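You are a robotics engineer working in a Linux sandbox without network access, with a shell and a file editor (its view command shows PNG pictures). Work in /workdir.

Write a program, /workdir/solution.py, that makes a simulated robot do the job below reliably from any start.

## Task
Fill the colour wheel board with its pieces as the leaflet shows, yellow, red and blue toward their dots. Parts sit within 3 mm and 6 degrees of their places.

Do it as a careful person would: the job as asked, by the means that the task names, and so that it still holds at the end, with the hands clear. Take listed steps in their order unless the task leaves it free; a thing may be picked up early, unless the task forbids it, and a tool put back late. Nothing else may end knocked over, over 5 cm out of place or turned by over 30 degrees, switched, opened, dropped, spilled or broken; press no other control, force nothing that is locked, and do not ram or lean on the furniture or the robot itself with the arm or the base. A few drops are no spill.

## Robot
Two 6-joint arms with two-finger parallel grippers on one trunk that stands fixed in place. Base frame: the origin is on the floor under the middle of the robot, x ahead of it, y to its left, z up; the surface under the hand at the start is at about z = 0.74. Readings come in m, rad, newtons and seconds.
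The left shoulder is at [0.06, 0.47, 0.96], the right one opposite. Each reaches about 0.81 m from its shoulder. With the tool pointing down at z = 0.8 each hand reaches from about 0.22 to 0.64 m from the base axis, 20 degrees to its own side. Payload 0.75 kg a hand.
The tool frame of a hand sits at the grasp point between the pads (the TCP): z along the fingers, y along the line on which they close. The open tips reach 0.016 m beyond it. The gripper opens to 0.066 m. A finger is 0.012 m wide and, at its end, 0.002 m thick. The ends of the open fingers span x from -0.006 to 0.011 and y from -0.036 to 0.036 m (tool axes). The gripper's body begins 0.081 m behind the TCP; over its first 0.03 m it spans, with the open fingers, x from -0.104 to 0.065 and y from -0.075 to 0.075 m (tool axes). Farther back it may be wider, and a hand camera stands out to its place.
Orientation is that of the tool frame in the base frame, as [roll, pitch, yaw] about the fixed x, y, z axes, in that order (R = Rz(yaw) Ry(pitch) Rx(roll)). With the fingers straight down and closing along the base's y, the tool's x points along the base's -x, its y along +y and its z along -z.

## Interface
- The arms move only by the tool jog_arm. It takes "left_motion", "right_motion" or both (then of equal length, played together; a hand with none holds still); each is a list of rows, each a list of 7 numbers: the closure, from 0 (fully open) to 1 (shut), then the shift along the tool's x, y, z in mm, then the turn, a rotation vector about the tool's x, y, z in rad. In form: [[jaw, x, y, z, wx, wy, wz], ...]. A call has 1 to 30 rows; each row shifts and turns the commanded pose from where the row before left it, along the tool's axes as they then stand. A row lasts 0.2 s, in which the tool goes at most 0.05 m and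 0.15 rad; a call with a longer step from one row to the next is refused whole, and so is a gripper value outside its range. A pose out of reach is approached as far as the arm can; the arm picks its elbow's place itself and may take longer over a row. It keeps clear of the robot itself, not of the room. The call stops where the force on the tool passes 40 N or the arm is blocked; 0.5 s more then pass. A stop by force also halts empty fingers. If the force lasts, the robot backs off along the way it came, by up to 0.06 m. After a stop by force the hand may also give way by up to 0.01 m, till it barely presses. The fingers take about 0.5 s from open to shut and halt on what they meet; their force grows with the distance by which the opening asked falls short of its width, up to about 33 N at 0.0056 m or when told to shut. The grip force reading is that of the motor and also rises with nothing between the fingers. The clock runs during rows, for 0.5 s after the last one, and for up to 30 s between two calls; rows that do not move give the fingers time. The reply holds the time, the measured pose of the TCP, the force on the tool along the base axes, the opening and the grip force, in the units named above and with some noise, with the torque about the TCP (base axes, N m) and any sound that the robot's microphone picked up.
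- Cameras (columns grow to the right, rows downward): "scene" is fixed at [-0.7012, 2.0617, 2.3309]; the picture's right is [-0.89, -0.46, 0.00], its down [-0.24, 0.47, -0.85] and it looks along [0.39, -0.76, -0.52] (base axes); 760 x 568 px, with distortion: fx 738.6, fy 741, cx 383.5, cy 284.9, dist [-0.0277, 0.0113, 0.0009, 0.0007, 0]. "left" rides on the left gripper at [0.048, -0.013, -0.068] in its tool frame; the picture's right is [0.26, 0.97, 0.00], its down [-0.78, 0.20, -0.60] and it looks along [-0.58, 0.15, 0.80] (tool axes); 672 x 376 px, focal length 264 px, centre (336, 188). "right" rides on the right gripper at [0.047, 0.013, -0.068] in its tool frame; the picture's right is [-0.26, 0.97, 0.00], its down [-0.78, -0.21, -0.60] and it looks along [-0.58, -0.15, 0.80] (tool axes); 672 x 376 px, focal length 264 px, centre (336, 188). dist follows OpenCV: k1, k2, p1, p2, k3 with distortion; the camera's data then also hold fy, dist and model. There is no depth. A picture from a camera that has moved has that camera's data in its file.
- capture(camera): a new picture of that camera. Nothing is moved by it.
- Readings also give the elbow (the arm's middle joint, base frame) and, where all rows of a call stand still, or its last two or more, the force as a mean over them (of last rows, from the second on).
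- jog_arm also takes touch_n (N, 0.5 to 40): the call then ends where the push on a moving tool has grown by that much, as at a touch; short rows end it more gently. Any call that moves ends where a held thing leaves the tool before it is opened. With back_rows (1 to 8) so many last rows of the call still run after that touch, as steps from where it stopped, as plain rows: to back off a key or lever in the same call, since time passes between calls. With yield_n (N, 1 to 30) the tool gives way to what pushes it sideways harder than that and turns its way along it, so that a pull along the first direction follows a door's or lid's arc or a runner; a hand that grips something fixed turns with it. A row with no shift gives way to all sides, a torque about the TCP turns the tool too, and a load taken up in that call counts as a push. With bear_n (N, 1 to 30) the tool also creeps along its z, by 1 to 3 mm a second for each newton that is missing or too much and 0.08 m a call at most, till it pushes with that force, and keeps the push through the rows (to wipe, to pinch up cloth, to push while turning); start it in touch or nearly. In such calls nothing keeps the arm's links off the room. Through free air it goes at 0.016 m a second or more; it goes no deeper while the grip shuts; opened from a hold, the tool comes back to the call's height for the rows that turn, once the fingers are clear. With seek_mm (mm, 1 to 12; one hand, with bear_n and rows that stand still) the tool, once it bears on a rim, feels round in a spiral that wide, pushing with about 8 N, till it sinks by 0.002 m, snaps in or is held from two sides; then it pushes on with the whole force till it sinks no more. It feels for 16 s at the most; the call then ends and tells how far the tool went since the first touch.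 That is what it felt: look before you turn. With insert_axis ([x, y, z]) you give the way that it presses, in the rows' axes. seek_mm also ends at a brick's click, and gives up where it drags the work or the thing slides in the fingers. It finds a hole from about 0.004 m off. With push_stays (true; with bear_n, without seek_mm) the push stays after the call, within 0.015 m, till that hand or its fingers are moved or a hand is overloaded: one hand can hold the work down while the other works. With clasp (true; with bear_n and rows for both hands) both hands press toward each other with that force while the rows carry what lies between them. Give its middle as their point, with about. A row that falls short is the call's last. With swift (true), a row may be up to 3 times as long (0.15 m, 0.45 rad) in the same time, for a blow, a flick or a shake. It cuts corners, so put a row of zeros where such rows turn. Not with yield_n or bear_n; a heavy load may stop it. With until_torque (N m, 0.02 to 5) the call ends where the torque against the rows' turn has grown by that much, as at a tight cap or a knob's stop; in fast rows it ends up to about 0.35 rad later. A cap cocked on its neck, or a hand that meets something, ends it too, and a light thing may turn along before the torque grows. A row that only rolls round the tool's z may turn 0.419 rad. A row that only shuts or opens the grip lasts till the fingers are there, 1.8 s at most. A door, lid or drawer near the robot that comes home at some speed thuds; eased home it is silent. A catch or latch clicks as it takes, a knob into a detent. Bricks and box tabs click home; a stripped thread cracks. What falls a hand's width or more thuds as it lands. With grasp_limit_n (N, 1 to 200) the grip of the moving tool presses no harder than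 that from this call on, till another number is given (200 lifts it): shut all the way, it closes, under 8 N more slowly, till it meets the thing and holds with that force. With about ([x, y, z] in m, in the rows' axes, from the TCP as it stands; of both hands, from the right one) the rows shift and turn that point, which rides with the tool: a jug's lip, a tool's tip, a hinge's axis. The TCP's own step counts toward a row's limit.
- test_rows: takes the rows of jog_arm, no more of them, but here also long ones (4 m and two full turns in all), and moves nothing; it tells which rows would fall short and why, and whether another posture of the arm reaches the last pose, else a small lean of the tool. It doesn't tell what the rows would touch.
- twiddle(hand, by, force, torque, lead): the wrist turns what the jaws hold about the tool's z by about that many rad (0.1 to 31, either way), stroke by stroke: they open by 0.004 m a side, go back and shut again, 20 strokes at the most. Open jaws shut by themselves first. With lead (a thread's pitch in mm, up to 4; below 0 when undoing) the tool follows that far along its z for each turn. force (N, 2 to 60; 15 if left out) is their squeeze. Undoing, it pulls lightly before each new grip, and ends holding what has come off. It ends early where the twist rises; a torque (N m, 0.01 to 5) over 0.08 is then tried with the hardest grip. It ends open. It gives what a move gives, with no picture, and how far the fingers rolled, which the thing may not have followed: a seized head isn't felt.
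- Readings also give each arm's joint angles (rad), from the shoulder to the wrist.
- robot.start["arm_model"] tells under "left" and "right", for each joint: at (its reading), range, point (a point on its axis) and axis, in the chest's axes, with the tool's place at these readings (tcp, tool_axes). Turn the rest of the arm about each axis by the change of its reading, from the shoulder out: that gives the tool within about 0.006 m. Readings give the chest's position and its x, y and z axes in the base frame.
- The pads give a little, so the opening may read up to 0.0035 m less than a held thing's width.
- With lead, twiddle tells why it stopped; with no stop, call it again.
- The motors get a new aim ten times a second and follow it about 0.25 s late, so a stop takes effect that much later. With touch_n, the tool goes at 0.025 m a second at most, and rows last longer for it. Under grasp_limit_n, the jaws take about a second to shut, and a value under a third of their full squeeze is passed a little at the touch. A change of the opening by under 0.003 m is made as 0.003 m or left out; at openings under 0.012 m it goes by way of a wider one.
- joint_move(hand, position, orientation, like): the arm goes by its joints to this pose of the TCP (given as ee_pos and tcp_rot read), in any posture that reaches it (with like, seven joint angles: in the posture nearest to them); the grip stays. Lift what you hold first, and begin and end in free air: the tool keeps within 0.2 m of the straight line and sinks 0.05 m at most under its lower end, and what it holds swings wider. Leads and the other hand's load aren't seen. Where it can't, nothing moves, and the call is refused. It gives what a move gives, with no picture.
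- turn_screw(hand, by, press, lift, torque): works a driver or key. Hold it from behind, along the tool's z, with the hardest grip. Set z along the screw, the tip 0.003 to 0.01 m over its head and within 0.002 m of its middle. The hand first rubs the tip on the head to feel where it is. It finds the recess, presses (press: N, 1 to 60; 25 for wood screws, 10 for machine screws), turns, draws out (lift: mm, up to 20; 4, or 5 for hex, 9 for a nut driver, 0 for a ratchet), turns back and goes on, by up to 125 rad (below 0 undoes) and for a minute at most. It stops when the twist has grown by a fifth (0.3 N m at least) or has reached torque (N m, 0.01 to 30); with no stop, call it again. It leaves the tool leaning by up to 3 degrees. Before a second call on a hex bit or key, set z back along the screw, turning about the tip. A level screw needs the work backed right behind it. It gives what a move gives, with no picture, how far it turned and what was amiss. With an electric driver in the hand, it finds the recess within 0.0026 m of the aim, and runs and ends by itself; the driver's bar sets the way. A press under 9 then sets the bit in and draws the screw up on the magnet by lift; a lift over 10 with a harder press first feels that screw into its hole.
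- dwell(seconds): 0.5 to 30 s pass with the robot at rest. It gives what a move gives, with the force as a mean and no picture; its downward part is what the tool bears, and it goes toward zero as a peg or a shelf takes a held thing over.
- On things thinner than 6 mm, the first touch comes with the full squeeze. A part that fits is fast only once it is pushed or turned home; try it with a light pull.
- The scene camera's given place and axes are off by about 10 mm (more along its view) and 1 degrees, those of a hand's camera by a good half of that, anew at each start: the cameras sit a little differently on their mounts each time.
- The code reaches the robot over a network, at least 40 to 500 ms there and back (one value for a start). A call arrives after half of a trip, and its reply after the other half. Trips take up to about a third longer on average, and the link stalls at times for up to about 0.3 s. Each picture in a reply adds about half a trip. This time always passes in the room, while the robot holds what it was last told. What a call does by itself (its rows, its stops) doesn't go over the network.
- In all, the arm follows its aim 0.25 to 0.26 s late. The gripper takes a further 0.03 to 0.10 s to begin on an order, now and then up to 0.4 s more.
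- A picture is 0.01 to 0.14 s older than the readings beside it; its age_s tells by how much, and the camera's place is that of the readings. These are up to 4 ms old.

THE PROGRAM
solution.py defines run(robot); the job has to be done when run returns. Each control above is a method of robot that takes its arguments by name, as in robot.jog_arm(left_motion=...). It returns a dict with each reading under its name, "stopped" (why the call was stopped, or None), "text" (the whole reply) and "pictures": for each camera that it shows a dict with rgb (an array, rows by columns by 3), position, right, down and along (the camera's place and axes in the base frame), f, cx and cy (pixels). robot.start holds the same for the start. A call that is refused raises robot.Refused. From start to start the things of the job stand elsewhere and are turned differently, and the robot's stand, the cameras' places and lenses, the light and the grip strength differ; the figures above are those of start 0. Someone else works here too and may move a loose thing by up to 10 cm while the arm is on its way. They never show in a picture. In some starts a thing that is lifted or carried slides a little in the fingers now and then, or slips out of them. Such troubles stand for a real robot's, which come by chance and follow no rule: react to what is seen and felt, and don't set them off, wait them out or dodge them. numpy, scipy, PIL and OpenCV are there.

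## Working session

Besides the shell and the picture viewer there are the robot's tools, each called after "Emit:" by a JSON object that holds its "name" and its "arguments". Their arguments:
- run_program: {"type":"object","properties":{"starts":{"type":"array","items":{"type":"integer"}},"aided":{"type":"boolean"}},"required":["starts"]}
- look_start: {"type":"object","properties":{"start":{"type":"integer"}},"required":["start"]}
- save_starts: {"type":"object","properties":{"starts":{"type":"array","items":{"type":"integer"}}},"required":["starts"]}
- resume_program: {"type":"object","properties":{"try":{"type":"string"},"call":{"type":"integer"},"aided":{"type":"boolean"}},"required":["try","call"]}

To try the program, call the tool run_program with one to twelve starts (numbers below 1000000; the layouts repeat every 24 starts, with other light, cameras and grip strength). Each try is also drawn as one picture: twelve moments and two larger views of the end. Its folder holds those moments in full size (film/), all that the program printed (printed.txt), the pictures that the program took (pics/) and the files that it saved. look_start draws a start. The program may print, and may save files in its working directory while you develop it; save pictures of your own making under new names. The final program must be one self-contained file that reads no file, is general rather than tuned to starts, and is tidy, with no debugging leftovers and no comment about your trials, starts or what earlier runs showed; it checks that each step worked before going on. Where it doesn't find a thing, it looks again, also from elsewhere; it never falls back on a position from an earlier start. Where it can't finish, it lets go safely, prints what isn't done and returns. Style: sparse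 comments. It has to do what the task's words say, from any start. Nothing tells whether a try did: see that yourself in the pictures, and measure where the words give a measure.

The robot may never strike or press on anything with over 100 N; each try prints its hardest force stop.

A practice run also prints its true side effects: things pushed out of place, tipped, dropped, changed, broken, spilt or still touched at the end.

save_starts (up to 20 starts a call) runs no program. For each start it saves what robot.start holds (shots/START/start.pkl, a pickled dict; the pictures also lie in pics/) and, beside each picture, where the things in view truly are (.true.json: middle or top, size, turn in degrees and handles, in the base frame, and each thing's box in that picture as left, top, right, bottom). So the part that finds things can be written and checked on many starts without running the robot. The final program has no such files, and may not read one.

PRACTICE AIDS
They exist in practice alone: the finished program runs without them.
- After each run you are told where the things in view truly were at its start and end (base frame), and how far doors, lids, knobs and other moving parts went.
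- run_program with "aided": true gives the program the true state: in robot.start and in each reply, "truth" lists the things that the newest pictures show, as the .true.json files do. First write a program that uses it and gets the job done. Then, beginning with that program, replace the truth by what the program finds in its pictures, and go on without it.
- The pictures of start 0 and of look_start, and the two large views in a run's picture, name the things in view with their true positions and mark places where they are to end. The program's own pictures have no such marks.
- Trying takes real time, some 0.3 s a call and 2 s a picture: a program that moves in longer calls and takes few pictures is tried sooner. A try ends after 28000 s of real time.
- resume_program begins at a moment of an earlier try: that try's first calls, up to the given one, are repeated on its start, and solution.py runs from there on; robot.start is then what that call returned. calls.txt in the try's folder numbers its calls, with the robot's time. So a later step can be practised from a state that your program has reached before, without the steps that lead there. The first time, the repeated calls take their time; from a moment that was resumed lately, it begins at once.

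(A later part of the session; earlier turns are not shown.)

```bash
cd /workdir && cat src/f_job.py
```

```text
# ---------------------------------------------------------------- the job

COARSE = np.array([1.5 * MM] * 3 + [1.5 * DEG] * 3)
FINE = np.array([.5 * MM] * 2 + [MM] + [DEG] * 2 + [.4 * DEG])
HOVER = np.array([MM] * 2 + [2.5 * MM] + [1.5 * DEG] * 2 + [.6 * DEG])
RESTING = np.array([.7 * MM] * 2 + [1.2 * MM] + [2 * DEG] * 2 + [.8 * DEG])
SWEEP = ((.3, .3, 0), (.48, .3, 0), (.66, .3, 0), (.48, .14, -90), (.48, .32, -90), (.48, .5, -90))
TRIES = 8


class Job:
    """A piece is loose (its pose known), lost, in a hand or placed (its pose in the board's frame known)."""

    def __init__(self, robot):
        self.arms = [Arm(robot, 'left'), Arm(robot, 'right')]
        self.views = [View(robot.start['pictures'][arm.hand], arm) for arm in self.arms]
        self.busy = set(self.arms)
        self.board = self.leaflet = self.ground = None
        self.loose, self.placed, self.last_seen, self.strays, self.landmarks = {}, {}, {}, [], []
        self.hues = {name: HUE[name[0]] for name in ORDER}
        self.paints = {name: .7 * np.exp(1j * hue * DEG) for name, hue in self.hues.items()}
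        self.name = self.holder = self.held = None
        self.failures, self.doubtful, self.inspected = Counter(), False, False

    # Moving about

    def standing(self):
        return {**self.loose, **{name: Thing(p.kind, self.board.pose @ p.pose) for name, p in self.placed.items()}}

    def relief(self, without=None):
        pieces = [piece for name, piece in self.standing().items() if name != without]
        return Relief(self.board.pose, pieces + self.strays, self.leaflet)

    def travel(self, arm, goal, opening=None):
        """Go up, across and down to the goal, with the other arm out of the way."""
        for other in self.busy - {arm}:
            self.park(other)
        self.busy.add(arm)
        self.move(arm, goal, opening)

    def move(self, arm, goal, opening=None):
        start = arm.tool()
        load = apply(self.held, body_hull(self.name[1])) if arm is self.holder else np.zeros((0, 3))
        low = CARRY_Z + (.015 if len(load) else 0)
        above = [raised(pose, max(low - pose[2, 3], 0)) for pose in (start, goal)]
        legs = [(arm.line(above[0]), .02)] if above[0][2, 3] > start[2, 3] + .004 else []
        legs.append((route(arm, *above, self.relief(), load), .035))
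        if above[1][2, 3] > goal[2, 3]:
            legs.append((arm.line(goal, above[1]), .015))
        arm.follow(legs, opening)

    def park(self, arm):
        self.move(arm, frame(HAND_DOWN, arm.shoulder + (.3, .06 * np.sign(arm.shoulder[1]), .04)))
        self.busy.discard(arm)

    def look_at(self, target, distance, yaw, arm=None):
        relief = self.relief()
        options = {a: vantage(a, target, distance, yaw * DEG, relief) for a in ([arm] if arm else self.arms)}
        arm = min(options, key=lambda a: options[a][1] - (a in self.busy))
        if options[arm][1] > 100:
            return None
        self.travel(arm, options[arm][0], None if self.holder else OPENING)
        return arm.look()

    # Finding things

    def clear_mask(self, view):
        mask = view.free()
        if view.arm is self.holder:
            view.cover_piece(mask, inv(view.arm.mount) @ self.held, self.name[1], 4)
        return mask

    def pieces_in(self, view, middle=(.5, 0), half=(.33, .7)):
        mask, seen = view.free(), inv(view.pose)
        view.cover(mask, seen @ self.board.pose, BOARD_HULL)
        view.cover(mask, seen @ self.leaflet.pose, self.leaflet.hull)
        for piece in self.placed.values():
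            view.cover_piece(mask, seen @ self.board.pose @ piece.pose, piece.kind)
        return find_pieces(view, mask, PIECE_Z, middle, half)

    def survey(self):
        """Find the board, the leaflet and the pieces, and learn from them where the hands truly are."""
        self.board = Thing('board', flat(rough_board(self.views), 0))
        self.leaflet = Leaflet(self.board, .025)
        self.landmarks, close, wide = [self.board], [], self.views[:2]
        for arm in sorted(self.arms, key=lambda a: abs(a.tool()[1, 3])):
            side, change = np.sign(arm.shoulder[1]), 15 * self.failures[None]
            for distance, yaw in ((.26, 0), (.22, -90), (.3, 50)):
                close.append(self.look_at(self.board.pose[:3, 3], distance, (yaw + change) * side, arm))
            for x, y, yaw in SWEEP:
                wide.append(self.look_at(np.array([x, y * side, TABLE_Z]), .42, yaw * side, arm))
            arm.seat = inv(fit_fingers([v for v in close + wide if v and v.arm is arm]).pose @ frame(pos=-FINGERTIP))
            arm.assume(arm.errors)
        self.views = [view for view in wide + close if view]
        self.find_board([view for view in close + wide if view])
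        self.leaflet = Leaflet(self.board)
        if not self.leaflet.locate(self.views) and not self.failures[None]:
            raise Setback('the leaflet was not found')
        pieces = gather([s for view in self.views for s in self.pieces_in(view)])
        self.loose = name_pieces(pieces, self.hues)
        self.strays = [piece for piece in pieces if piece not in self.loose.values() and piece.weight > .6]
        for name, piece in self.loose.items():
            self.hues[name], self.paints[name] = piece.hue, piece.paint
        self.landmarks += self.loose.values()
        calibrate(self.arms, self.landmarks)
        ground = [apply(p.pose, lift(OUTLINE[p.kind])) for p in self.loose.values()] + [apply(self.board.pose, BOARD_HULL)]
        self.ground, self.views = cv2.convexHull(np.float32(np.vstack(ground)[:, :2])), []
        note('survey', None, len(self.loose), len(self.strays), len(self.board.records), self.board.pose[:2, 3] * 1e3, yaw_of(self.board.pose) / DEG)  #DEV

    def find_board(self, views):
        board, found = self.board, []
        for view in views:
            known = sum(fit.view.arm is view.arm for fit in found)
            reach = (.02, .02, .009) if known > 1 else (.045, .045, .021)
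            turns = [0] if found else np.arange(-20, 40, 10) * DEG
            guesses = inv(view.pose) @ board.pose @ flat((0, 0, 0), turns)
            fits = [search_board(view, guess, view.free(), reach) for guess in guesses if norm(guess[:3, 3]) < .5]
            best = max(filter(None, fits), key=lambda f: f.support, default=None)
            if best and best.score > .55 and best.support > 120:
                board.pose = board.pose if found else level(best, BOARD_Z)
                board.record(best)
                found.append(best)
                calibrate(self.arms, self.landmarks)
        sixths = dots_turn(found)
        if sixths is None:
            raise Setback('the board and its dots were not found')
        spin = flat((0, 0, 0), 60 * DEG * sixths)
        board.pose, both = board.pose @ spin, np.kron(np.eye(2), spin[:3, :3])
        board.records = [(arm, q, inv(spin) @ unseen, weights @ both) for arm, q, unseen, weights in board.records]

    def board_in(self, view, guess=None):
        """The board in a picture, if it can be made out."""
        mask, start = self.clear_mask(view), inv(view.pose) @ (self.board.pose if guess is None else guess)
        for piece in self.loose.values():
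            view.cover_piece(mask, inv(view.pose) @ piece.pose, piece.kind)
        model, sigma = board_model(view, start, mask, self.placed), [3 * MM] * 2 + [MM] + [.2 * DEG] * 2 + [DEG]
        fit = Fit(view, start, model, sigma, (8, 6, 4, 3, 2, 2))
        if fit.score < .45:
            fits = [Fit(view, start @ frame(pos=5 * MM * way), model, sigma, (6, 4, 3, 2, 2), start) for way in RING[::4]]
            fit = max([fit] + fits, key=lambda f: f.support)
        note('board', fit, fit.support, untwist(inv(start) @ fit.pose) * DEVS)  #DEV
        return fit if fit.score > .33 and fit.support > 20 else None

    def lose(self, name, where):
        self.loose.pop(name, None)
        self.last_seen[name] = lift(where[:2], PIECE_Z)

    def settle_at(self, name, fit):
        """Note where a piece lies that may be tilted, or on the board."""
        pose = fit.world
        on_table = lean_of(pose) < 5 * DEG and pose[2, 3] < PIECE_Z + 5 * MM
        self.loose[name] = Thing(name[1], level(fit, PIECE_Z) if on_table else pose)

    def recount(self, view, wanted):
        """Take note of the pieces that a picture shows in new places on the table."""
        pieces, hues = gather(self.pieces_in(view)), {n: h for n, h in self.hues.items() if n not in self.placed}
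        for name, known in self.loose.items():
            for piece in pieces:
                alike = piece.kind == known.kind and hue_gap(piece.hue, hues[name]) < 20
                if alike and apart(piece.pose, known.pose) < .012:
                    pieces.remove(piece)
                    del hues[name]
                    break
        for name, piece in name_pieces(pieces, hues, wanted).items():
            if hue_gap(piece.hue, hues[name]) < (7 if name in self.loose else 20):
                self.loose[name] = piece
                self.strays = [stray for stray in self.strays if apart(stray.pose, piece.pose) > .015]
                note('recount', None, name, piece.pose[:2, 3] * 1e3, piece.weight)  #DEV

    def search(self, view, name):
        """Look for a piece's paint wherever no other piece accounts for it."""
        mask, camera, paint = view.free(), view.pose, self.paints[name]
        view.cover(mask, inv(camera) @ self.leaflet.pose, self.leaflet.hull)
        for other, piece in self.standing().items():
            if likeness(self.paints[other], paint) > .3:
                view.cover_piece(mask, inv(camera) @ piece.pose, piece.kind, 1)
        painted = cv2.morphologyEx(np.uint8(paint_map(view, paint, mask) > .5), cv2.MORPH_OPEN, np.ones((4, 4)))
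        _, _, stats, middles = cv2.connectedComponentsWithStats(painted)
        found, spread = [], np.diag([5 * MM] * 2 + [7 * MM] + [14 * DEG] * 2 + [6 * DEG])
        for area, uv in sorted(zip(stats[1:, 4], middles[1:]), key=lambda blob: -blob[0])[:4]:
            ray = camera[:3, :3] @ np.r_[(uv - view.centre) / view.f, 1]
            low, high = ((z - camera[2, 3]) / min(ray[2], -.1) for z in (PIECE_Z + 4 * MM, BOARD_Z + 12 * MM))
            depth = high if norm((camera[:3, 3] + high * ray - self.board.pose[:3, 3])[:2]) < RIM_R else low
            if 3e-4 < area * (depth / view.f) ** 2 < 7e-3 and depth < .4:
                guesses = inv(camera) @ flat(camera[:3, 3] + depth * ray, YAWS)
                found.append(search_piece(view, name[1], paint, mask, guesses, spread))
                note('search', found[-1].fit, found[-1].score, found[-1].hue, found[-1].fit.world[:3, 3] * 1e3, lean_of(found[-1].fit.world) / DEG)  #DEV
        found = [s for s in found if s.score > .4 and s.shown > .5 and hue_gap(s.hue, self.hues[name]) < 18]
        if found:
            self.settle_at(name, max(found, key=lambda s: s.score).fit)

    def find(self, name):
        """Look for a lost piece where it was last, on the board, and then all over the table."""
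        board, change = self.board.pose[:3, 3], 25 * self.failures[name]
        last = self.last_seen.get(name, board)
        stops = [(last, .22, 0), (last, .32, 80), (last, .32, -80), (board, .26, 0), (board, .26, -90), (board, .26, 90)]
        stops += [(np.array([x, y * side, TABLE_Z]), .32, yaw * side) for side in (-1, 1) for x, y, yaw in SWEEP]
        for target, distance, yaw in stops:
            view = self.look_at(target, distance, yaw + change % 50)
            if view:
                self.recount(view, name)
            if view and name not in self.loose:
                self.search(view, name)
            if name in self.loose:
                return
        self.failures[name] += 2
        raise Setback('it was not found')

    # Planning

    def free_spots(self, kind, relief, step=.03):
        """Places among the pieces where one more has room, each with the turns at which it has."""
        rim = apply(flat((0, 0, 0), YAWS), grown(kind, 6 * MM))
        for spot in lift(grid(.45 + span(.24, step), span(.39, step)), PIECE_Z):
            if cv2.pointPolygonTest(self.ground, tuple(spot[:2]), True) > .008:
                free = np.flatnonzero(relief.clearance(spot + rim) > .004)
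                if len(free) and min(norm((spot - arm.shoulder)[:2]) for arm in self.arms) < .62:
                    yield spot, free

    def relays(self, kind, relief, puts, step):
        """For each grasp, the least cost of getting the piece home, and where to lay it down first."""
        goals, costs = [None], [np.full(puts.shape, np.inf)]
        for spot, free in self.free_spots(kind, relief, step):
            here = np.float32([grasp_costs(arm, frame(pos=spot), relief) for arm in self.arms])
            goals += [flat(spot, YAWS[k]) for k in free]
            costs += [np.roll(here, -k, 1) for k in free]
        costs, onward = np.float32(costs), np.float32(puts)
        for _ in range(3):
            through = costs + (costs + onward).min((1, 2, 3), keepdims=True) + 2
            through[0] = puts
            onward = through.min(0)
        return onward, np.array(goals + [None], object)[through.argmin(0)]

    def plan(self, name, fussy):
        """Arm, grasp and goal for a piece's next move: its pocket (None), or a free spot on the way there."""
        relief, pose, pocket = self.relief(name), self.loose[name].pose, self.board.pose @ seat(name)
        # After a setback another grasp is preferred.
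        whim = min(self.failures[name], 2) * np.random.default_rng(self.failures[name]).random((2, len(YAWS), 1))
        picks = np.array([grasp_costs(arm, pose, relief) for arm in self.arms]) + whim
        puts = np.array([put_costs(arm, pocket, name[1], relief) for arm in self.arms])
        onward, goals = puts, np.full(puts.shape, None)
        for step, bearable in ((.03, puts.min() + (3 if fussy else 15)), (.015, puts.min() + 15)):
            if (picks + onward).min() > bearable:
                onward, goals = self.relays(name[1], relief, puts, step)
        best = np.unravel_index((picks + onward).argmin(), picks.shape)
        note('plan', None, name, self.arms[best[0]].hand, np.array([(picks + onward).min(), TILTS[best[2]] / DEG, best[1] * 10]), goals[best] is not None)  #DEV
        if picks[best] + onward[best] > 100:
            self.lose(name, pose[:3, 3])
            raise Setback('no grasp is in reach')
        return self.arms[best[0]], GRASPS[best[1:]], goals[best]

    # Handling

    def sight(self, view, name):
        """A loose piece in a close picture: as it was known to lie, or shifted on the table, or any way."""
        piece, kind, mask = self.loose[name], name[1], view.free()
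        start, others = inv(view.pose) @ piece.pose, [p for n, p in self.standing().items() if n != name]

        def merit(sighting):
            pose = sighting.fit.world
            alone = all(apart(pose, other.pose) > .012 or abs(pose - other.pose)[2, 3] > .005 for other in others)
< truncated lines 264-268 >
... == PIECE_Z
        seen = [Sighting(kind, fit, mask, maybe_wood=not on_table)]
        if on_table and merit(seen[0]) < .7:
            seen += self.pieces_in(view, piece.pose[:2, 3], (.03, .03))
        best = max(seen, key=merit)
        if merit(best) < .7:
            free = search_piece(view, kind, self.paints[name], mask, start, np.diag([5 * MM] * 3 + [8 * DEG] * 3))
            best = free if merit(free) > merit(best) + .2 else best
        note('pick', best.fit, len(seen), best in seen, merit(best), best.hue - self.hues[name], untwist(inv(piece.pose) @ best.fit.world) * DEVS)  #DEV
        if merit(best) < .33:
            self.lose(name, piece.pose[:3, 3])
            raise Setback('it is not where it was')
        return best

    def pick(self, name, arm, grasp):
        """Look at a piece closely, take it by its knob and lift it."""
        piece = self.loose[name]
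        self.travel(arm, piece.pose @ grasp @ LOOK_BACK, READY)
        sighting = self.sight(arm.look(), name)
        self.settle_at(name, sighting.fit)
        change = untwist(inv(piece.pose) @ self.loose[name].pose)
        if norm(change[:3]) > 12 * MM or norm(change[3:]) > 15 * DEG:
            raise Setback('it does not lie as it did')
        if sighting.score > .5 and piece in self.landmarks and norm(change[:3]) < 6 * MM:
            piece.record(sighting.fit)
        calibrate(self.arms, self.landmarks)
        self.settle_at(name, sighting.fit)
        if hue_gap(sighting.hue, self.hues[name]) < 15:
            self.paints[name] = sighting.paint
        pose = self.loose[name].pose
        arm.follow([(arm.line(raised(pose @ grasp, 2.5 * MM)), .012)])
        arm.settle(pose @ grasp, COARSE, 3)
        held = inv(arm.tool()) @ pose
        arm.grip(0)
        if not 8 * MM < arm.width < 14 * MM:
            raise Setback('the fingers missed the knob')
        # The fingers have drawn the knob into their middle and set it upright between them.
        held = frame(about(0, np.arctan2(-held[1, 2], -held[2, 2]))) @ held
        held[1, 3] -= apply(held, 8 * MM * UP[None])[0, 1]
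        self.holder, self.held = arm, held
        del self.loose[name]
        arm.follow([(arm.line(raised(arm.tool(), max(CARRY_Z - pose[2, 3], .04))), .02)])
        self.look_held()

    def check_held(self, view):
        """See how the piece sits in the fingers; False if it has turned in them."""
        if view.width < 6 * MM:
            raise Setback('it has slipped out of the fingers')
        sighting = fit_held(view, self.name[1], self.paints[self.name], self.held)
        change = untwist(inv(self.held) @ view.arm.mount @ sighting.fit.pose)
        note('held', sighting.fit, sighting.score, change * DEVS, view.width * 1e3)  #DEV
        if sighting.score > .28:
            self.held = view.arm.mount @ sighting.fit.pose
        return sighting.score > .28 and norm(change[3:]) < 10 * DEG

    def look_held(self):
        view = self.holder.look()
        if not self.check_held(view):
            raise Setback('it does not sit in the fingers as it did')
        return view

    def release(self):
        arm = self.holder
        arm.relax()
        self.holder = None
        arm.grip(READY)

    def hover(self):
        """Bring the piece just over its pocket, by sight. Returns the pose that it is to end in."""
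        arm, board, entry = self.holder, self.board.pose, seat(self.name) @ ENTRY[self.name[1]]
        if strain(arm, board @ entry @ inv(self.held), self.relief(), 2) > 100:
            raise Setback('its pocket is out of reach as it is held')
        self.travel(arm, at_carry_height(board @ entry) @ inv(self.held))
        if fit := self.board_in(self.look_held()):
            board = fit.world
            if fit.score > .45:
                self.board.record(fit)
        arm.follow([(arm.line(raised(board @ entry, 13 * MM) @ inv(self.held)), .012)])
        if fit := self.board_in(self.look_held(), board):
            board = fit.world
        arm.settle(raised(board @ entry, 7.5 * MM) @ inv(self.held), HOVER, 4)
        return board @ seat(self.name)

    def enter(self, place):
        """Toe into the pocket, along it to its end, and down flat. True if the piece then lies on its floor."""
        arm, held, kind = self.holder, self.held, self.name[1]
        toe, way = TOE[kind], np.sign(TOE[kind][0])
        push = way * place[:3, 0]

        def off(pose):
            return inv(pose) @ arm.tool() @ held

        def toe_off():
            """How far the toe is beyond, beside and above its place."""
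            return (apply(off(place), toe[None])[0] - toe) * (way, 1, 1)

        def step(tag):  #DEV
            note(tag, None, toe_off() * 1e3, untwist(off(place))[2:] * DEVS[2:], arm.q.round(3).tolist()[1:5] * (tag == 'level'))  #DEV
        step('above')  #DEV
        for _ in range(3):
            arm.creep(arm.miss(place @ ENTRY[kind] @ inv(held)), FINE, rows=4)
            step('entry')  #DEV
            if toe_off()[2] < POCKET - 2.4 * MM or arm.pressing:
                break
        if toe_off()[2] > POCKET - .8 * MM:
            return False
        for _ in range(3):
            ahead, _, height = toe_off()
            slide = max(-ahead, 0) * push - max(height - 2.5 * MM, 0) * UP
            arm.creep(np.r_[slide, 0, 0, 0], FINE * (1, 1, .7, 2, 2, 1), 1.2 * push, 4)
            step('slid')  #DEV
            if arm.pressing:
                return False
            if toe_off()[0] > -MM:
                break
        if not -2.5 * MM < toe_off()[0] < 4.5 * MM:
            return False
        landing = place @ LANDINGS[kind][landing_costs(arm, place, kind, inv(held), self.relief()).argmin()]
        arm.ease(landing @ shift(way * toe_off()[0], toe_off()[1], 0) @ inv(held))
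        step('level')  #DEV
        for _ in range(4):
            height = off(landing)[2, 3]
            if (height < 1.2 * MM and lean_of(off(landing)) < 3 * DEG) or arm.pressing:
                break
            arm.creep(np.r_[0, 0, -max(height, 0), arm.miss(landing @ inv(held))[3:5], 0], FINE, -1.5 * UP, 3)
            step('press')  #DEV
        if off(landing)[2, 3] > 3.6 * MM:
            return False
        if kind != 'segment':
            # The hexagon has play, so its pieces are set straight just above its floor.
            ahead = max(toe_off()[0] - 1.4 * MM, MM)
            arm.relax()
            arm.settle(landing @ shift(ahead, 0, 1.5 * MM) @ inv(held), RESTING, 7)
            step('rest')  #DEV
        return True

    def insert(self):
        name, arm = self.name, self.holder
        for _ in range(3):
            place = self.hover()
            if self.enter(place):
                break
            arm.relax()
        else:
            self.doubtful = True
            raise Setback('it does not go into its pocket')
        self.release()
        self.placed[name], self.inspected = Thing(name[1], seat(name)), False
        self.doubtful |= set(self.placed) == set(HEXAGON)
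        arm.follow([(arm.line(place @ inv(self.held) @ LOOK_BACK), .015)])
        if not self.check_seated(name, self.board_in(arm.look(), place @ inv(seat(name))), 2.1 * MM):
            raise Setback('it does not lie as it should in its pocket')

    def glances(self, name):
        for yaw in (0, -75, 75):
            if view := self.look_at((self.board.pose @ seat(name))[:3, 3], .17, yaw):
                yield self.board_in(view)

    def check_seated(self, name, first, play):
        """Judge a placed piece by this fit of the board, and from more sides if in doubt. If it fails it is loose."""
        offsets, perches, proof = [], [], 0
        for fit in filter(None, itertools.chain([first], self.glances(name))):
            view, place = fit.view, fit.pose @ seat(name)
            mask = view.free()
            for other, piece in self.placed.items():
                if other != name:
                    view.cover(mask, fit.pose @ piece.pose, KNOB_HULL)
            if view.sample(mask, view.project(place, TOP_POINTS[name[1]])).mean() < .6:
                continue
            sunk, free, more = fit_seated(view, name[1], place, self.paints[name], mask)
            proof += more
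            offsets.append(untwist(inv(place) @ sunk.fit.pose))
            if free.score > .35:
                perches.append(inv(place) @ free.fit.pose)
            offset = np.median(offsets, 0)
            if proof > 0 and norm(offset[:2]) < (play if name in HEXAGON else 4 * MM) and abs(offset[5]) < 4 * DEG:
                self.placed[name].pose = seat(name) @ twist(offset * (name in HEXAGON))
                return True
        if not offsets:
            return True
        pocket = self.board.pose @ self.placed.pop(name).pose
        self.lose(name, pocket[:3, 3])
        if proof > 0 or perches:
            corners = [apply(pose, body_hull(name[1])) for pose in perches]
            spread = [sum(norm(a - b) for b in corners) for a in corners]
            pose = twist(offset) if proof > 0 else perches[np.argmin(spread)]
            self.loose[name] = Thing(name[1], self.board.pose @ seat(name) @ pose)
        return False

    def inspect(self):
        """Look the whole board over from several sides."""
        self.doubtful, self.inspected = False, True
        stops = (((0, .03, 0), -80), ((0, -.03, 0), 80), ((-.02, 0, 0), 0))
        views = [self.look_at(self.board.pose[:3, 3] + offset, .2, yaw) for offset, yaw in stops]
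        fits = list(filter(None, map(self.board_in, filter(None, views))))
        for name in list(self.placed):
            steepest = min(fits, key=lambda f: norm((f.pose @ seat(name))[:3, 3]), default=None)
            if self.failures[name] < 2 * TRIES - 2 and not self.check_seated(name, steepest, 2.4 * MM):
                self.failures[name] += 2
                print(f'{" ".join(name).capitalize()}: it does not lie as it should in its pocket.')

    def put_down(self, goal):
        arm, name = self.holder, self.name
        self.travel(arm, raised(goal, 14 * MM) @ inv(self.held))
        before = self.held
        if not self.check_held(arm.look()):
            goal = goal @ inv(before) @ self.held
            goal = raised(goal, TABLE_Z - apply(goal, body_hull(name[1]))[:, 2].min())
        for _ in range(3):
            arm.creep(arm.miss(goal @ inv(self.held)), COARSE, -2 * UP, 4)
            pose = arm.tool() @ self.held
            note('down', None, untwist(inv(goal) @ pose) * DEVS)  #DEV
            if pose[2, 3] < goal[2, 3] + 2 * MM:
                break
        if pose[2, 3] > goal[2, 3] + 7 * MM:
            self.strays.append(Thing(name[1], goal))
            raise Setback('something lies under it')
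        self.release()
        self.loose[name] = Thing(name[1], flat(lift(pose[:2, 3], PIECE_Z), yaw_of(pose)))

    def set_aside(self):
        """Lay the held piece on the nearest free spot, as level as the hand can."""
        arm, relief, kind = self.holder, self.relief(), self.name[1]
        turns = frame((TURNS @ self.held[:3, :3]).reshape(-1, 3, 3))
        turns = turns[lean_of(turns) < lean_of(turns).min() + 25 * DEG]
        turns[:, 2, 3] = TABLE_Z - apply(turns, body_hull(kind))[..., 2].min(1)
        steps = np.round(yaw_of(turns) / YAWS[1]) % len(YAWS)
        goals = np.array([shift(*spot[:2], 0) @ pose for spot, free in self.free_spots(kind, relief)
                          for pose in turns[np.isin(steps, free)]])
        if not len(goals):
            raise Setback('there is no room to lay it down')
        cost = sum(strain(arm, raised(goals, z) @ inv(self.held), relief) for z in (0, .06))
        self.put_down(goals[np.argmin(cost + 10 * apart(goals, arm.tool()) + 30 * lean_of(goals))])

    def back_off(self):
        """After a setback: see what the fingers still hold, and take the hand up out of the way."""
        if self.holder and self.holder.width < 6 * MM:
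            self.lose(self.name, (self.holder.tool() @ self.held)[:3, 3])
            self.holder = None
        for arm in self.busy:
            if arm is not self.holder and arm.opening < READY:
                arm.grip(READY)
            if arm.tool()[2, 3] < CARRY_Z:
                arm.follow([(arm.line(raised(arm.tool(), CARRY_Z + .01 - arm.tool()[2, 3])), .015)])
            arm.rest()

    def advance(self):
        """Do the next thing that the job needs. False when nothing is left to do."""
        # A piece that has used up its tries gets as many again after the others of its step.
        left = [name for step in STEPS for limit in (TRIES, 2 * TRIES) for name in step
                if name not in self.placed and self.failures[name] < limit]
        if self.holder:
            self.set_aside()
        elif self.ground is None:
            self.survey()
        elif self.doubtful or not (left or self.inspected):
            self.name = None
            self.inspect()
        elif left:
            self.name = name = left[0]
            if name not in self.loose:
                self.find(name)
            for moves in range(5):
                arm, grasp, goal = self.plan(name, moves == 0)
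                self.pick(name, arm, grasp)
                if goal is None:
                    self.insert()
                    note('truth', None, truth_of(name))  #DEV
                    return True
                self.put_down(goal)
            raise Setback('its pocket stays out of reach')
        else:
            return False
        return True

    def work(self):
        troubled = False
        while self.failures[None] < 4 and max(self.failures.values(), default=0) < 2 * TRIES + 5:
            try:
                if troubled:
                    self.back_off()
                troubled = False
                if not self.advance():
                    return
            except (Setback, np.linalg.LinAlgError) as why:
                print(f'{" ".join(self.name or ["board"]).capitalize()}: {why}.')
                note('SETBACK', None, self.name, why)  #DEV
                self.failures[self.name] += 1
                troubled = True

    def finish(self):
        """Let go of what is held, take the hands clear and tell what is not done."""
        for arm in list(self.busy):
            try:
                if arm is self.holder:
                    tool = arm.tool()
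                    load = apply(tool @ self.held, body_hull(self.name[1]))
                    arm.follow([(arm.line(raised(tool, -self.relief().clearance(load))), .01)])
                    self.release()
                self.park(arm)
            except Setback as why:
                print(f'The {arm.hand} hand could not be taken clear: {why}.')
        missing = [' '.join(name) for name in ORDER if name not in self.placed]
        print('Not in their places: ' + ', '.join(missing) if missing else 'All 18 pieces lie in their places.')


def run(robot):
    job = Job(robot)
    try:
        job.work()
    finally:
        job.finish()
```

Emit:
{"name": "run_program", "arguments": {"starts": [2172,2900,1444,3140,3261,3382,3503,3624], "aided": true}}

```text
start 2172: the program ran to its end; ended at 975 s after 553 calls; force stops 0; side effects: none; picture: runs/029_start2172/film.png
truly, at the start (base frame, m): yellow segment middle [0.696, 0.373, 0.752], turned -93.0 degrees; amber segment middle [0.35, 0.295, 0.753], turned -106.0 degrees; orange segment middle [0.421, 0.232, 0.752], turned -109.0 degrees; vermilion segment middle [0.449, -0.383, 0.753], turned -72.0 degrees; red segment middle [0.369, -0.301, 0.752], turned 88.0 degrees; magenta segment middle [0.353, -0.056, 0.753], turned -82.0 degrees; violet segment middle [0.481, -0.466, 0.752], turned -2.0 degrees; indigo segment middle [0.354, 0.494, 0.753], turned 98.0 degrees; blue segment middle [0.428, -0.108, 0.752], turned -2.0 degrees; turquoise segment middle [0.368, 0.398, 0.753], turned -92.0 degrees; green segment middle [0.679, -0.419, 0.752], turned 52.0 degrees; lime segment middle [0.439, 0.445, 0.753], turned -10.0 degrees; yellow kite middle [0.433, 0.322, 0.752], turned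 1.0 degrees; red kite middle [0.526, 0.404, 0.752], turned -103.0 degrees; blue kite middle [0.57, 0.252, 0.752], turned -139.0 degrees; orange triangle middle [0.531, -0.307, 0.752], turned 2.0 degrees
truly, at the end (base frame, m): yellow segment middle [0.576, 0.004, 0.768], turned -120.0 degrees; amber segment middle [0.588, 0.05, 0.769], turned -90.0 degrees; orange segment middle [0.541, -0.031, 0.768], turned -150.0 degrees; vermilion segment middle [0.495, -0.043, 0.769], turned 180.0 degrees; red segment middle [0.448, -0.031, 0.768], turned 150.0 degrees; magenta segment middle [0.414, 0.003, 0.769], turned 120.0 degrees; violet segment middle [0.402, 0.05, 0.768], turned 90.0 degrees; indigo segment middle [0.415, 0.096, 0.769], turned 60.0 degrees; blue segment middle [0.448, 0.13, 0.768], turned 30.0 degrees; turquoise segment middle [0.495, 0.143, 0.769], turned 0.0 degrees; green segment middle [0.541, 0.131, 0.768], turned -30.0 degrees; lime segment middle [0.576, 0.097, 0.769], turned -60.0 degrees; yellow kite middle [0.532, 0.049, 0.768], turned -90.0 degrees; red kite middle [0.477, 0.018, 0.768], turned 150.0 degrees; blue kite middle [0.478, 0.08, 0.768], turned 30.0 degrees; orange triangle middle [0.523, 0.003, 0.768], turned -150.0 degrees
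All 18 pieces lie in their places.
calls 554 sim 975.2 real 1843 cpu 94 MB 352

start 2900: the program ran to its end; ended at 1017 s after 543 calls; force stops 0; side effects: none; picture: runs/029_start2900/film.png
truly, at the start (base frame, m): yellow segment middle [0.494, 0.322, 0.752], turned 114.0 degrees; amber segment middle [0.314, 0.209, 0.753], turned 99.0 degrees; orange segment middle [0.416, 0.15, 0.752], turned -58.0 degrees; vermilion segment middle [0.372, -0.394, 0.753], turned -36.0 degrees; red segment middle [0.551, -0.157, 0.752], turned -104.0 degrees; magenta segment middle [0.374, -0.257, 0.753], turned 69.0 degrees; violet segment middle [0.29, -0.453, 0.752], turned -13.0 degrees; indigo segment middle [0.314, 0.343, 0.753], turned -139.0 degrees; blue segment middle [0.309, -0.091, 0.752], turned 162.0 degrees; turquoise segment middle [0.408, 0.248, 0.753], turned -164.0 degrees; green segment middle [0.457, -0.34, 0.752], turned 87.0 degrees; lime segment middle [0.303, 0.13, 0.753], turned 73.0 degrees; yellow kite middle [0.625, 0.287, 0.752], turned 72.0 degrees; red kite middle [0.41, 0.43, 0.752], turned -105.0 degrees; blue kite middle [0.524, 0.18, 0.752], turned -25.0 degrees; orange triangle middle [0.471, -0.441, 0.752], turned -49.0 degrees
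truly, at the end (base frame, m): yellow segment middle [0.538, 0.0, 0.768], turned -90.0 degrees; amber segment middle [0.526, -0.046, 0.769], turned -120.0 degrees; orange segment middle [0.491, -0.081, 0.768], turned -150.0 degrees; vermilion segment middle [0.445, -0.093, 0.769], turned -180.0 degrees; red segment middle [0.398, -0.081, 0.768], turned 149.0 degrees; magenta segment middle [0.364, -0.047, 0.769], turned 120.0 degrees; violet segment middle [0.352, 0.0, 0.768], turned 90.0 degrees; indigo segment middle [0.365, 0.046, 0.769], turned 60.0 degrees; blue segment middle [0.398, 0.081, 0.768], turned 30.0 degrees; turquoise segment middle [0.445, 0.093, 0.769], turned 0.0 degrees; green segment middle [0.492, 0.08, 0.768], turned -30.0 degrees; lime segment middle [0.526, 0.046, 0.769], turned -60.0 degrees; yellow kite middle [0.482, 0.0, 0.768], turned -90.0 degrees; red kite middle [0.427, -0.032, 0.768], turned 150.0 degrees; blue kite middle [0.427, 0.032, 0.768], turned 29.0 degrees; orange triangle middle [0.472, -0.047, 0.768], turned -150.0 degrees
All 18 pieces lie in their places.
calls 544 sim 1017.0 real 1846 cpu 91 MB 392

start 1444: the program ran to its end; ended at 1066 s after 527 calls; force stops 0; side effects: none; picture: runs/029_start1444/film.png
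truly, at the start (base frame, m): yellow segment middle [0.445, 0.428, 0.752], turned 4.0 degrees; amber segment middle [0.369, 0.461, 0.753], turned -174.0 degrees; orange segment middle [0.355, 0.103, 0.752], turned 143.0 degrees; vermilion segment middle [0.319, -0.249, 0.753], turned -22.0 degrees; red segment middle [0.376, -0.159, 0.752], turned 62.0 degrees; magenta segment middle [0.479, -0.164, 0.753], turned 17.0 degrees; violet segment middle [0.339, -0.341, 0.752], turned 138.0 degrees; indigo segment middle [0.423, 0.345, 0.753], turned 154.0 degrees; blue segment middle [0.349, -0.072, 0.752], turned 153.0 degrees; turquoise segment middle [0.368, 0.258, 0.753], turned -45.0 degrees; green segment middle [0.565, -0.09, 0.752], turned 149.0 degrees; lime segment middle [0.518, 0.466, 0.753], turned 112.0 degrees; yellow kite middle [0.58, 0.357, 0.752], turned 93.0 degrees; red kite middle [0.611, 0.49, 0.752], turned 141.0 degrees; blue kite middle [0.497, 0.246, 0.752], turned 102.0 degrees; orange triangle middle [0.488, -0.24, 0.752], turned 174.0 degrees
truly, at the end (base frame, m): yellow segment middle [0.588, 0.05, 0.768], turned -90.0 degrees; amber segment middle [0.575, 0.003, 0.769], turned -120.0 degrees; orange segment middle [0.542, -0.031, 0.768], turned -150.0 degrees; vermilion segment middle [0.495, -0.043, 0.769], turned -180.0 degrees; red segment middle [0.449, -0.031, 0.768], turned 150.0 degrees; magenta segment middle [0.414, 0.003, 0.769], turned 121.0 degrees; violet segment middle [0.402, 0.05, 0.768], turned 90.0 degrees; indigo segment middle [0.415, 0.097, 0.769], turned 60.0 degrees; blue segment middle [0.449, 0.131, 0.768], turned 30.0 degrees; turquoise segment middle [0.495, 0.143, 0.769], turned 0.0 degrees; green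 segment middle [0.542, 0.13, 0.768], turned -30.0 degrees; lime segment middle [0.576, 0.096, 0.769], turned -60.0 degrees; yellow kite middle [0.531, 0.049, 0.768], turned -90.0 degrees; red kite middle [0.476, 0.018, 0.768], turned 150.0 degrees; blue kite middle [0.477, 0.081, 0.768], turned 30.0 degrees; orange triangle middle [0.523, 0.003, 0.768], turned -150.0 degrees
All 18 pieces lie in their places.
calls 528 sim 1065.8 real 1983 cpu 86 MB 358

start 3140: the program ran to its end; ended at 1015 s after 544 calls; force stops 0; side effects: none; picture: runs/029_start3140/film.png
truly, at the start (base frame, m): yellow segment middle [0.494, 0.322, 0.752], turned 114.0 degrees; orange segment middle [0.416, 0.15, 0.752], turned -58.0 degrees; vermilion segment middle [0.372, -0.394, 0.753], turned -36.0 degrees; red segment middle [0.551, -0.157, 0.752], turned -104.0 degrees; magenta segment middle [0.374, -0.257, 0.753], turned 69.0 degrees; violet segment middle [0.29, -0.453, 0.752], turned -13.0 degrees; indigo segment middle [0.314, 0.343, 0.753], turned -139.0 degrees; blue segment middle [0.309, -0.091, 0.752], turned 162.0 degrees; turquoise segment middle [0.408, 0.248, 0.753], turned -164.0 degrees; green segment middle [0.457, -0.34, 0.752], turned 87.0 degrees; lime segment middle [0.303, 0.13, 0.753], turned 73.0 degrees; yellow kite middle [0.625, 0.287, 0.752], turned 72.0 degrees; red kite middle [0.41, 0.43, 0.752], turned -105.0 degrees; blue kite middle [0.524, 0.18, 0.752], turned -25.0 degrees; orange triangle middle [0.471, -0.441, 0.752], turned -49.0 degrees; violet triangle middle [0.68, -0.34, 0.752], turned -56.0 degrees
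truly, at the end (base frame, m): yellow segment middle [0.538, 0.0, 0.768], turned -90.0 degrees; amber segment middle [0.526, -0.046, 0.769], turned -120.0 degrees; orange segment middle [0.492, -0.08, 0.768], turned -150.0 degrees; vermilion segment middle [0.445, -0.093, 0.769], turned -180.0 degrees; red segment middle [0.398, -0.081, 0.768], turned 150.0 degrees; magenta segment middle [0.365, -0.047, 0.769], turned 120.0 degrees; violet segment middle [0.352, 0.0, 0.768], turned 90.0 degrees; indigo segment middle [0.365, 0.046, 0.769], turned 60.0 degrees; blue segment middle [0.398, 0.08, 0.768], turned 30.0 degrees; turquoise segment middle [0.445, 0.093, 0.769], turned 0.0 degrees; green segment middle [0.492, 0.081, 0.768], turned -30.0 degrees; lime segment middle [0.526, 0.046, 0.769], turned -61.0 degrees; yellow kite middle [0.482, 0.0, 0.768], turned -90.0 degrees; red kite middle [0.426, -0.032, 0.768], turned 150.0 degrees; blue kite middle [0.427, 0.032, 0.768], turned 30.0 degrees; orange triangle middle [0.472, -0.047, 0.768], turned -150.0 degrees
All 18 pieces lie in their places.
calls 545 sim 1014.9 real 1912 cpu 89 MB 374

start 3261: the program ran to its end; ended at 1377 s after 793 calls; force stops 0; side effects: none; picture: runs/029_start3261/film.png
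truly, at the start (base frame, m): yellow segment middle [0.458, 0.403, 0.752], turned 42.0 degrees; amber segment middle [0.65, 0.124, 0.753], turned 177.0 degrees; orange segment middle [0.569, 0.287, 0.752], turned 121.0 degrees; vermilion segment middle [0.354, -0.411, 0.753], turned -43.0 degrees; red segment middle [0.46, -0.216, 0.752], turned 81.0 degrees; magenta segment middle [0.403, -0.054, 0.753], turned 132.0 degrees; violet segment middle [0.46, -0.493, 0.752], turned 102.0 degrees; indigo segment middle [0.47, 0.227, 0.753], turned -69.0 degrees; blue segment middle [0.635, -0.141, 0.752], turned -160.0 degrees; turquoise segment middle [0.394, 0.301, 0.753], turned 133.0 degrees; green segment middle [0.409, -0.323, 0.752], turned 84.0 degrees; lime segment middle [0.417, 0.069, 0.753], turned -99.0 degrees; yellow kite middle [0.662, 0.292, 0.752], turned -99.0 degrees; red kite middle [0.609, 0.431, 0.752], turned 103.0 degrees; blue kite middle [0.565, 0.187, 0.752], turned 26.0 degrees; orange triangle middle [0.53, -0.411, 0.752], turned 104.0 degrees
truly, at the end (base frame, m): yellow segment middle [0.638, 0.0, 0.768], turned -90.0 degrees; amber segment middle [0.626, -0.046, 0.769], turned -120.0 degrees; orange segment middle [0.592, -0.08, 0.768], turned -150.0 degrees; vermilion segment middle [0.545, -0.093, 0.769], turned 180.0 degrees; red segment middle [0.498, -0.081, 0.768], turned 150.0 degrees; magenta segment middle [0.465, -0.047, 0.769], turned 120.0 degrees; violet segment middle [0.452, 0.0, 0.768], turned 90.0 degrees; indigo segment middle [0.464, 0.047, 0.769], turned 60.0 degrees; blue segment middle [0.499, 0.08, 0.768], turned 30.0 degrees; turquoise segment middle [0.545, 0.093, 0.769], turned 0.0 degrees; green segment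 middle [0.591, 0.081, 0.768], turned -30.0 degrees; lime segment middle [0.625, 0.046, 0.769], turned -60.0 degrees; yellow kite middle [0.582, 0.0, 0.768], turned -90.0 degrees; red kite middle [0.526, -0.032, 0.768], turned 150.0 degrees; blue kite middle [0.526, 0.031, 0.768], turned 30.0 degrees; orange triangle middle [0.572, -0.047, 0.768], turned -150.0 degrees
Yellow segment: it is not where it was.
Yellow segment: it does not lie as it should in its pocket.
Yellow segment: it is not where it was.
Indigo segment: it does not sit in the fingers as it did.
Amber segment: it does not lie as it should in its pocket.
Amber segment: it does not sit in the fingers as it did.
Amber segment: it does not lie as it should in its pocket.
All 18 pieces lie in their places.
calls 794 sim 1377.3 real 2457 cpu 150 MB 566

start 3382: the program ran to its end; ended at 917 s after 566 calls; force stops 0; side effects: none; picture: runs/029_start3382/film.png
truly, at the start (base frame, m): yellow segment middle [0.508, 0.479, 0.752], turned -95.0 degrees; amber segment middle [0.252, 0.248, 0.753], turned 24.0 degrees; orange segment middle [0.462, 0.184, 0.752], turned -91.0 degrees; vermilion segment middle [0.297, -0.206, 0.753], turned 13.0 degrees; red segment middle [0.411, -0.136, 0.752], turned -83.0 degrees; magenta segment middle [0.325, -0.126, 0.753], turned -52.0 degrees; violet segment middle [0.245, -0.045, 0.752], turned -51.0 degrees; indigo segment middle [0.401, 0.319, 0.753], turned 64.0 degrees; blue segment middle [0.409, -0.46, 0.752], turned 168.0 degrees; turquoise segment middle [0.224, 0.486, 0.753], turned 51.0 degrees; green segment middle [0.33, -0.386, 0.752], turned 86.0 degrees; lime segment middle [0.281, 0.145, 0.753], turned -129.0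 degrees; yellow kite middle [0.489, 0.342, 0.752], turned -102.0 degrees; red kite middle [0.421, 0.43, 0.752], turned 83.0 degrees; blue kite middle [0.308, 0.432, 0.752], turned -179.0 degrees; orange triangle middle [0.496, -0.353, 0.752], turned -21.0 degrees
truly, at the end (base frame, m): yellow segment middle [0.488, 0.05, 0.768], turned -90.0 degrees; amber segment middle [0.475, 0.003, 0.769], turned -120.0 degrees; orange segment middle [0.442, -0.03, 0.768], turned -150.0 degrees; vermilion segment middle [0.395, -0.043, 0.769], turned 180.0 degrees; red segment middle [0.349, -0.031, 0.768], turned 150.0 degrees; magenta segment middle [0.314, 0.003, 0.769], turned 120.0 degrees; violet segment middle [0.302, 0.05, 0.768], turned 90.0 degrees; indigo segment middle [0.315, 0.097, 0.769], turned 60.0 degrees; blue segment middle [0.349, 0.131, 0.768], turned 30.0 degrees; turquoise segment middle [0.395, 0.143, 0.769], turned 0.0 degrees; green segment middle [0.441, 0.13, 0.768], turned -30.0 degrees; lime segment middle [0.476, 0.096, 0.769], turned -60.0 degrees; yellow kite middle [0.431, 0.05, 0.768], turned -90.0 degrees; red kite middle [0.378, 0.018, 0.768], turned 150.0 degrees; blue kite middle [0.377, 0.082, 0.768], turned 30.0 degrees; orange triangle middle [0.422, 0.003, 0.768], turned -150.0 degrees
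Violet triangle: it does not lie as it should in its pocket.
All 18 pieces lie in their places.
calls 567 sim 916.9 real 1723 cpu 90 MB 360

start 3503: the program ran to its end; ended at 1106 s after 558 calls; force stops 0; side effects: none; picture: runs/029_start3503/film.png
truly, at the start (base frame, m): yellow segment middle [0.361, 0.023, 0.752], turned -38.0 degrees; amber segment middle [0.36, 0.098, 0.753], turned 98.0 degrees; orange segment middle [0.304, 0.324, 0.752], turned 85.0 degrees; vermilion segment middle [0.526, -0.373, 0.753], turned 171.0 degrees; red segment middle [0.288, -0.214, 0.752], turned 101.0 degrees; magenta segment middle [0.395, -0.373, 0.753], turned 83.0 degrees; violet segment middle [0.333, -0.557, 0.752], turned -174.0 degrees; indigo segment middle [0.699, 0.196, 0.753], turned 34.0 degrees; blue segment middle [0.287, -0.297, 0.752], turned -177.0 degrees; turquoise segment middle [0.41, 0.196, 0.753], turned -5.0 degrees; green segment middle [0.383, -0.24, 0.752], turned -161.0 degrees; lime segment middle [0.302, 0.249, 0.753], turned 130.0 degrees; yellow kite middle [0.5, 0.172, 0.752], turned 50.0 degrees; red kite middle [0.493, 0.303, 0.752], turned 3.0 degrees; blue kite middle [0.29, -0.084, 0.752], turned -65.0 degrees; orange triangle middle [0.519, -0.505, 0.752], turned 123.0 degrees
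truly, at the end (base frame, m): yellow segment middle [0.538, -0.1, 0.768], turned -90.0 degrees; amber segment middle [0.526, -0.146, 0.769], turned -120.0 degrees; orange segment middle [0.491, -0.181, 0.768], turned -150.0 degrees; vermilion segment middle [0.445, -0.193, 0.769], turned -180.0 degrees; red segment middle [0.398, -0.18, 0.768], turned 150.0 degrees; magenta segment middle [0.365, -0.147, 0.769], turned 120.0 degrees; violet segment middle [0.352, -0.1, 0.768], turned 90.0 degrees; indigo segment middle [0.365, -0.053, 0.769], turned 60.0 degrees; blue segment middle [0.399, -0.019, 0.768], turned 30.0 degrees; turquoise segment middle [0.445, -0.007, 0.769], turned 0.0 degrees; green segment middle [0.491, -0.019, 0.768], turned -30.0 degrees; lime segment middle [0.526, -0.053, 0.769], turned -60.0 degrees; yellow kite middle [0.481, -0.1, 0.768], turned -90.0 degrees; red kite middle [0.428, -0.131, 0.768], turned 150.0 degrees; blue kite middle [0.427, -0.069, 0.768], turned 29.0 degrees; orange triangle middle [0.472, -0.147, 0.768], turned -150.0 degrees
All 18 pieces lie in their places.
calls 559 sim 1105.6 real 2034 cpu 97 MB 356

start 3624: the program ran to its end; ended at 999 s after 595 calls; force stops 0; side effects: none; picture: runs/029_start3624/film.png
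truly, at the start (base frame, m): yellow segment middle [0.341, 0.282, 0.752], turned 23.0 degrees; amber segment middle [0.291, 0.178, 0.753], turned 89.0 degrees; orange segment middle [0.425, 0.08, 0.752], turned 87.0 degrees; vermilion segment middle [0.315, -0.532, 0.753], turned 128.0 degrees; red segment middle [0.633, -0.384, 0.752], turned 105.0 degrees; magenta segment middle [0.339, -0.263, 0.753], turned -25.0 degrees; violet segment middle [0.28, -0.434, 0.752], turned 145.0 degrees; indigo segment middle [0.316, 0.343, 0.753], turned 170.0 degrees; blue segment middle [0.428, -0.258, 0.752], turned -168.0 degrees; turquoise segment middle [0.413, 0.196, 0.753], turned -111.0 degrees; green segment middle [0.461, -0.567, 0.752], turned -51.0 degrees; lime segment middle [0.331, 0.029, 0.753], turned 31.0 degrees; yellow kite middle [0.519, 0.2, 0.752], turned -87.0 degrees; red kite middle [0.476, 0.3, 0.752], turned 103.0 degrees; blue kite middle [0.506, 0.057, 0.752], turned -137.0 degrees; orange triangle middle [0.519, -0.424, 0.752], turned 4.0 degrees
truly, at the end (base frame, m): yellow segment middle [0.538, -0.1, 0.768], turned -90.0 degrees; amber segment middle [0.526, -0.146, 0.769], turned -120.0 degrees; orange segment middle [0.491, -0.18, 0.768], turned -150.0 degrees; vermilion segment middle [0.445, -0.193, 0.769], turned 180.0 degrees; red segment middle [0.398, -0.181, 0.768], turned 150.0 degrees; magenta segment middle [0.365, -0.146, 0.769], turned 120.0 degrees; violet segment middle [0.352, -0.1, 0.768], turned 90.0 degrees; indigo segment middle [0.365, -0.053, 0.769], turned 60.0 degrees; blue segment middle [0.398, -0.02, 0.768], turned 30.0 degrees; turquoise segment middle [0.445, -0.007, 0.769], turned 0.0 degrees; green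 segment middle [0.492, -0.02, 0.768], turned -31.0 degrees; lime segment middle [0.526, -0.053, 0.769], turned -60.0 degrees; yellow kite middle [0.482, -0.1, 0.768], turned -90.0 degrees; red kite middle [0.427, -0.132, 0.768], turned 149.0 degrees; blue kite middle [0.426, -0.069, 0.768], turned 30.0 degrees; orange triangle middle [0.472, -0.147, 0.768], turned -150.0 degrees
Indigo segment: it does not sit in the fingers as it did.
All 18 pieces lie in their places.
calls 596 sim 998.6 real 1840 cpu 101 MB 543
```

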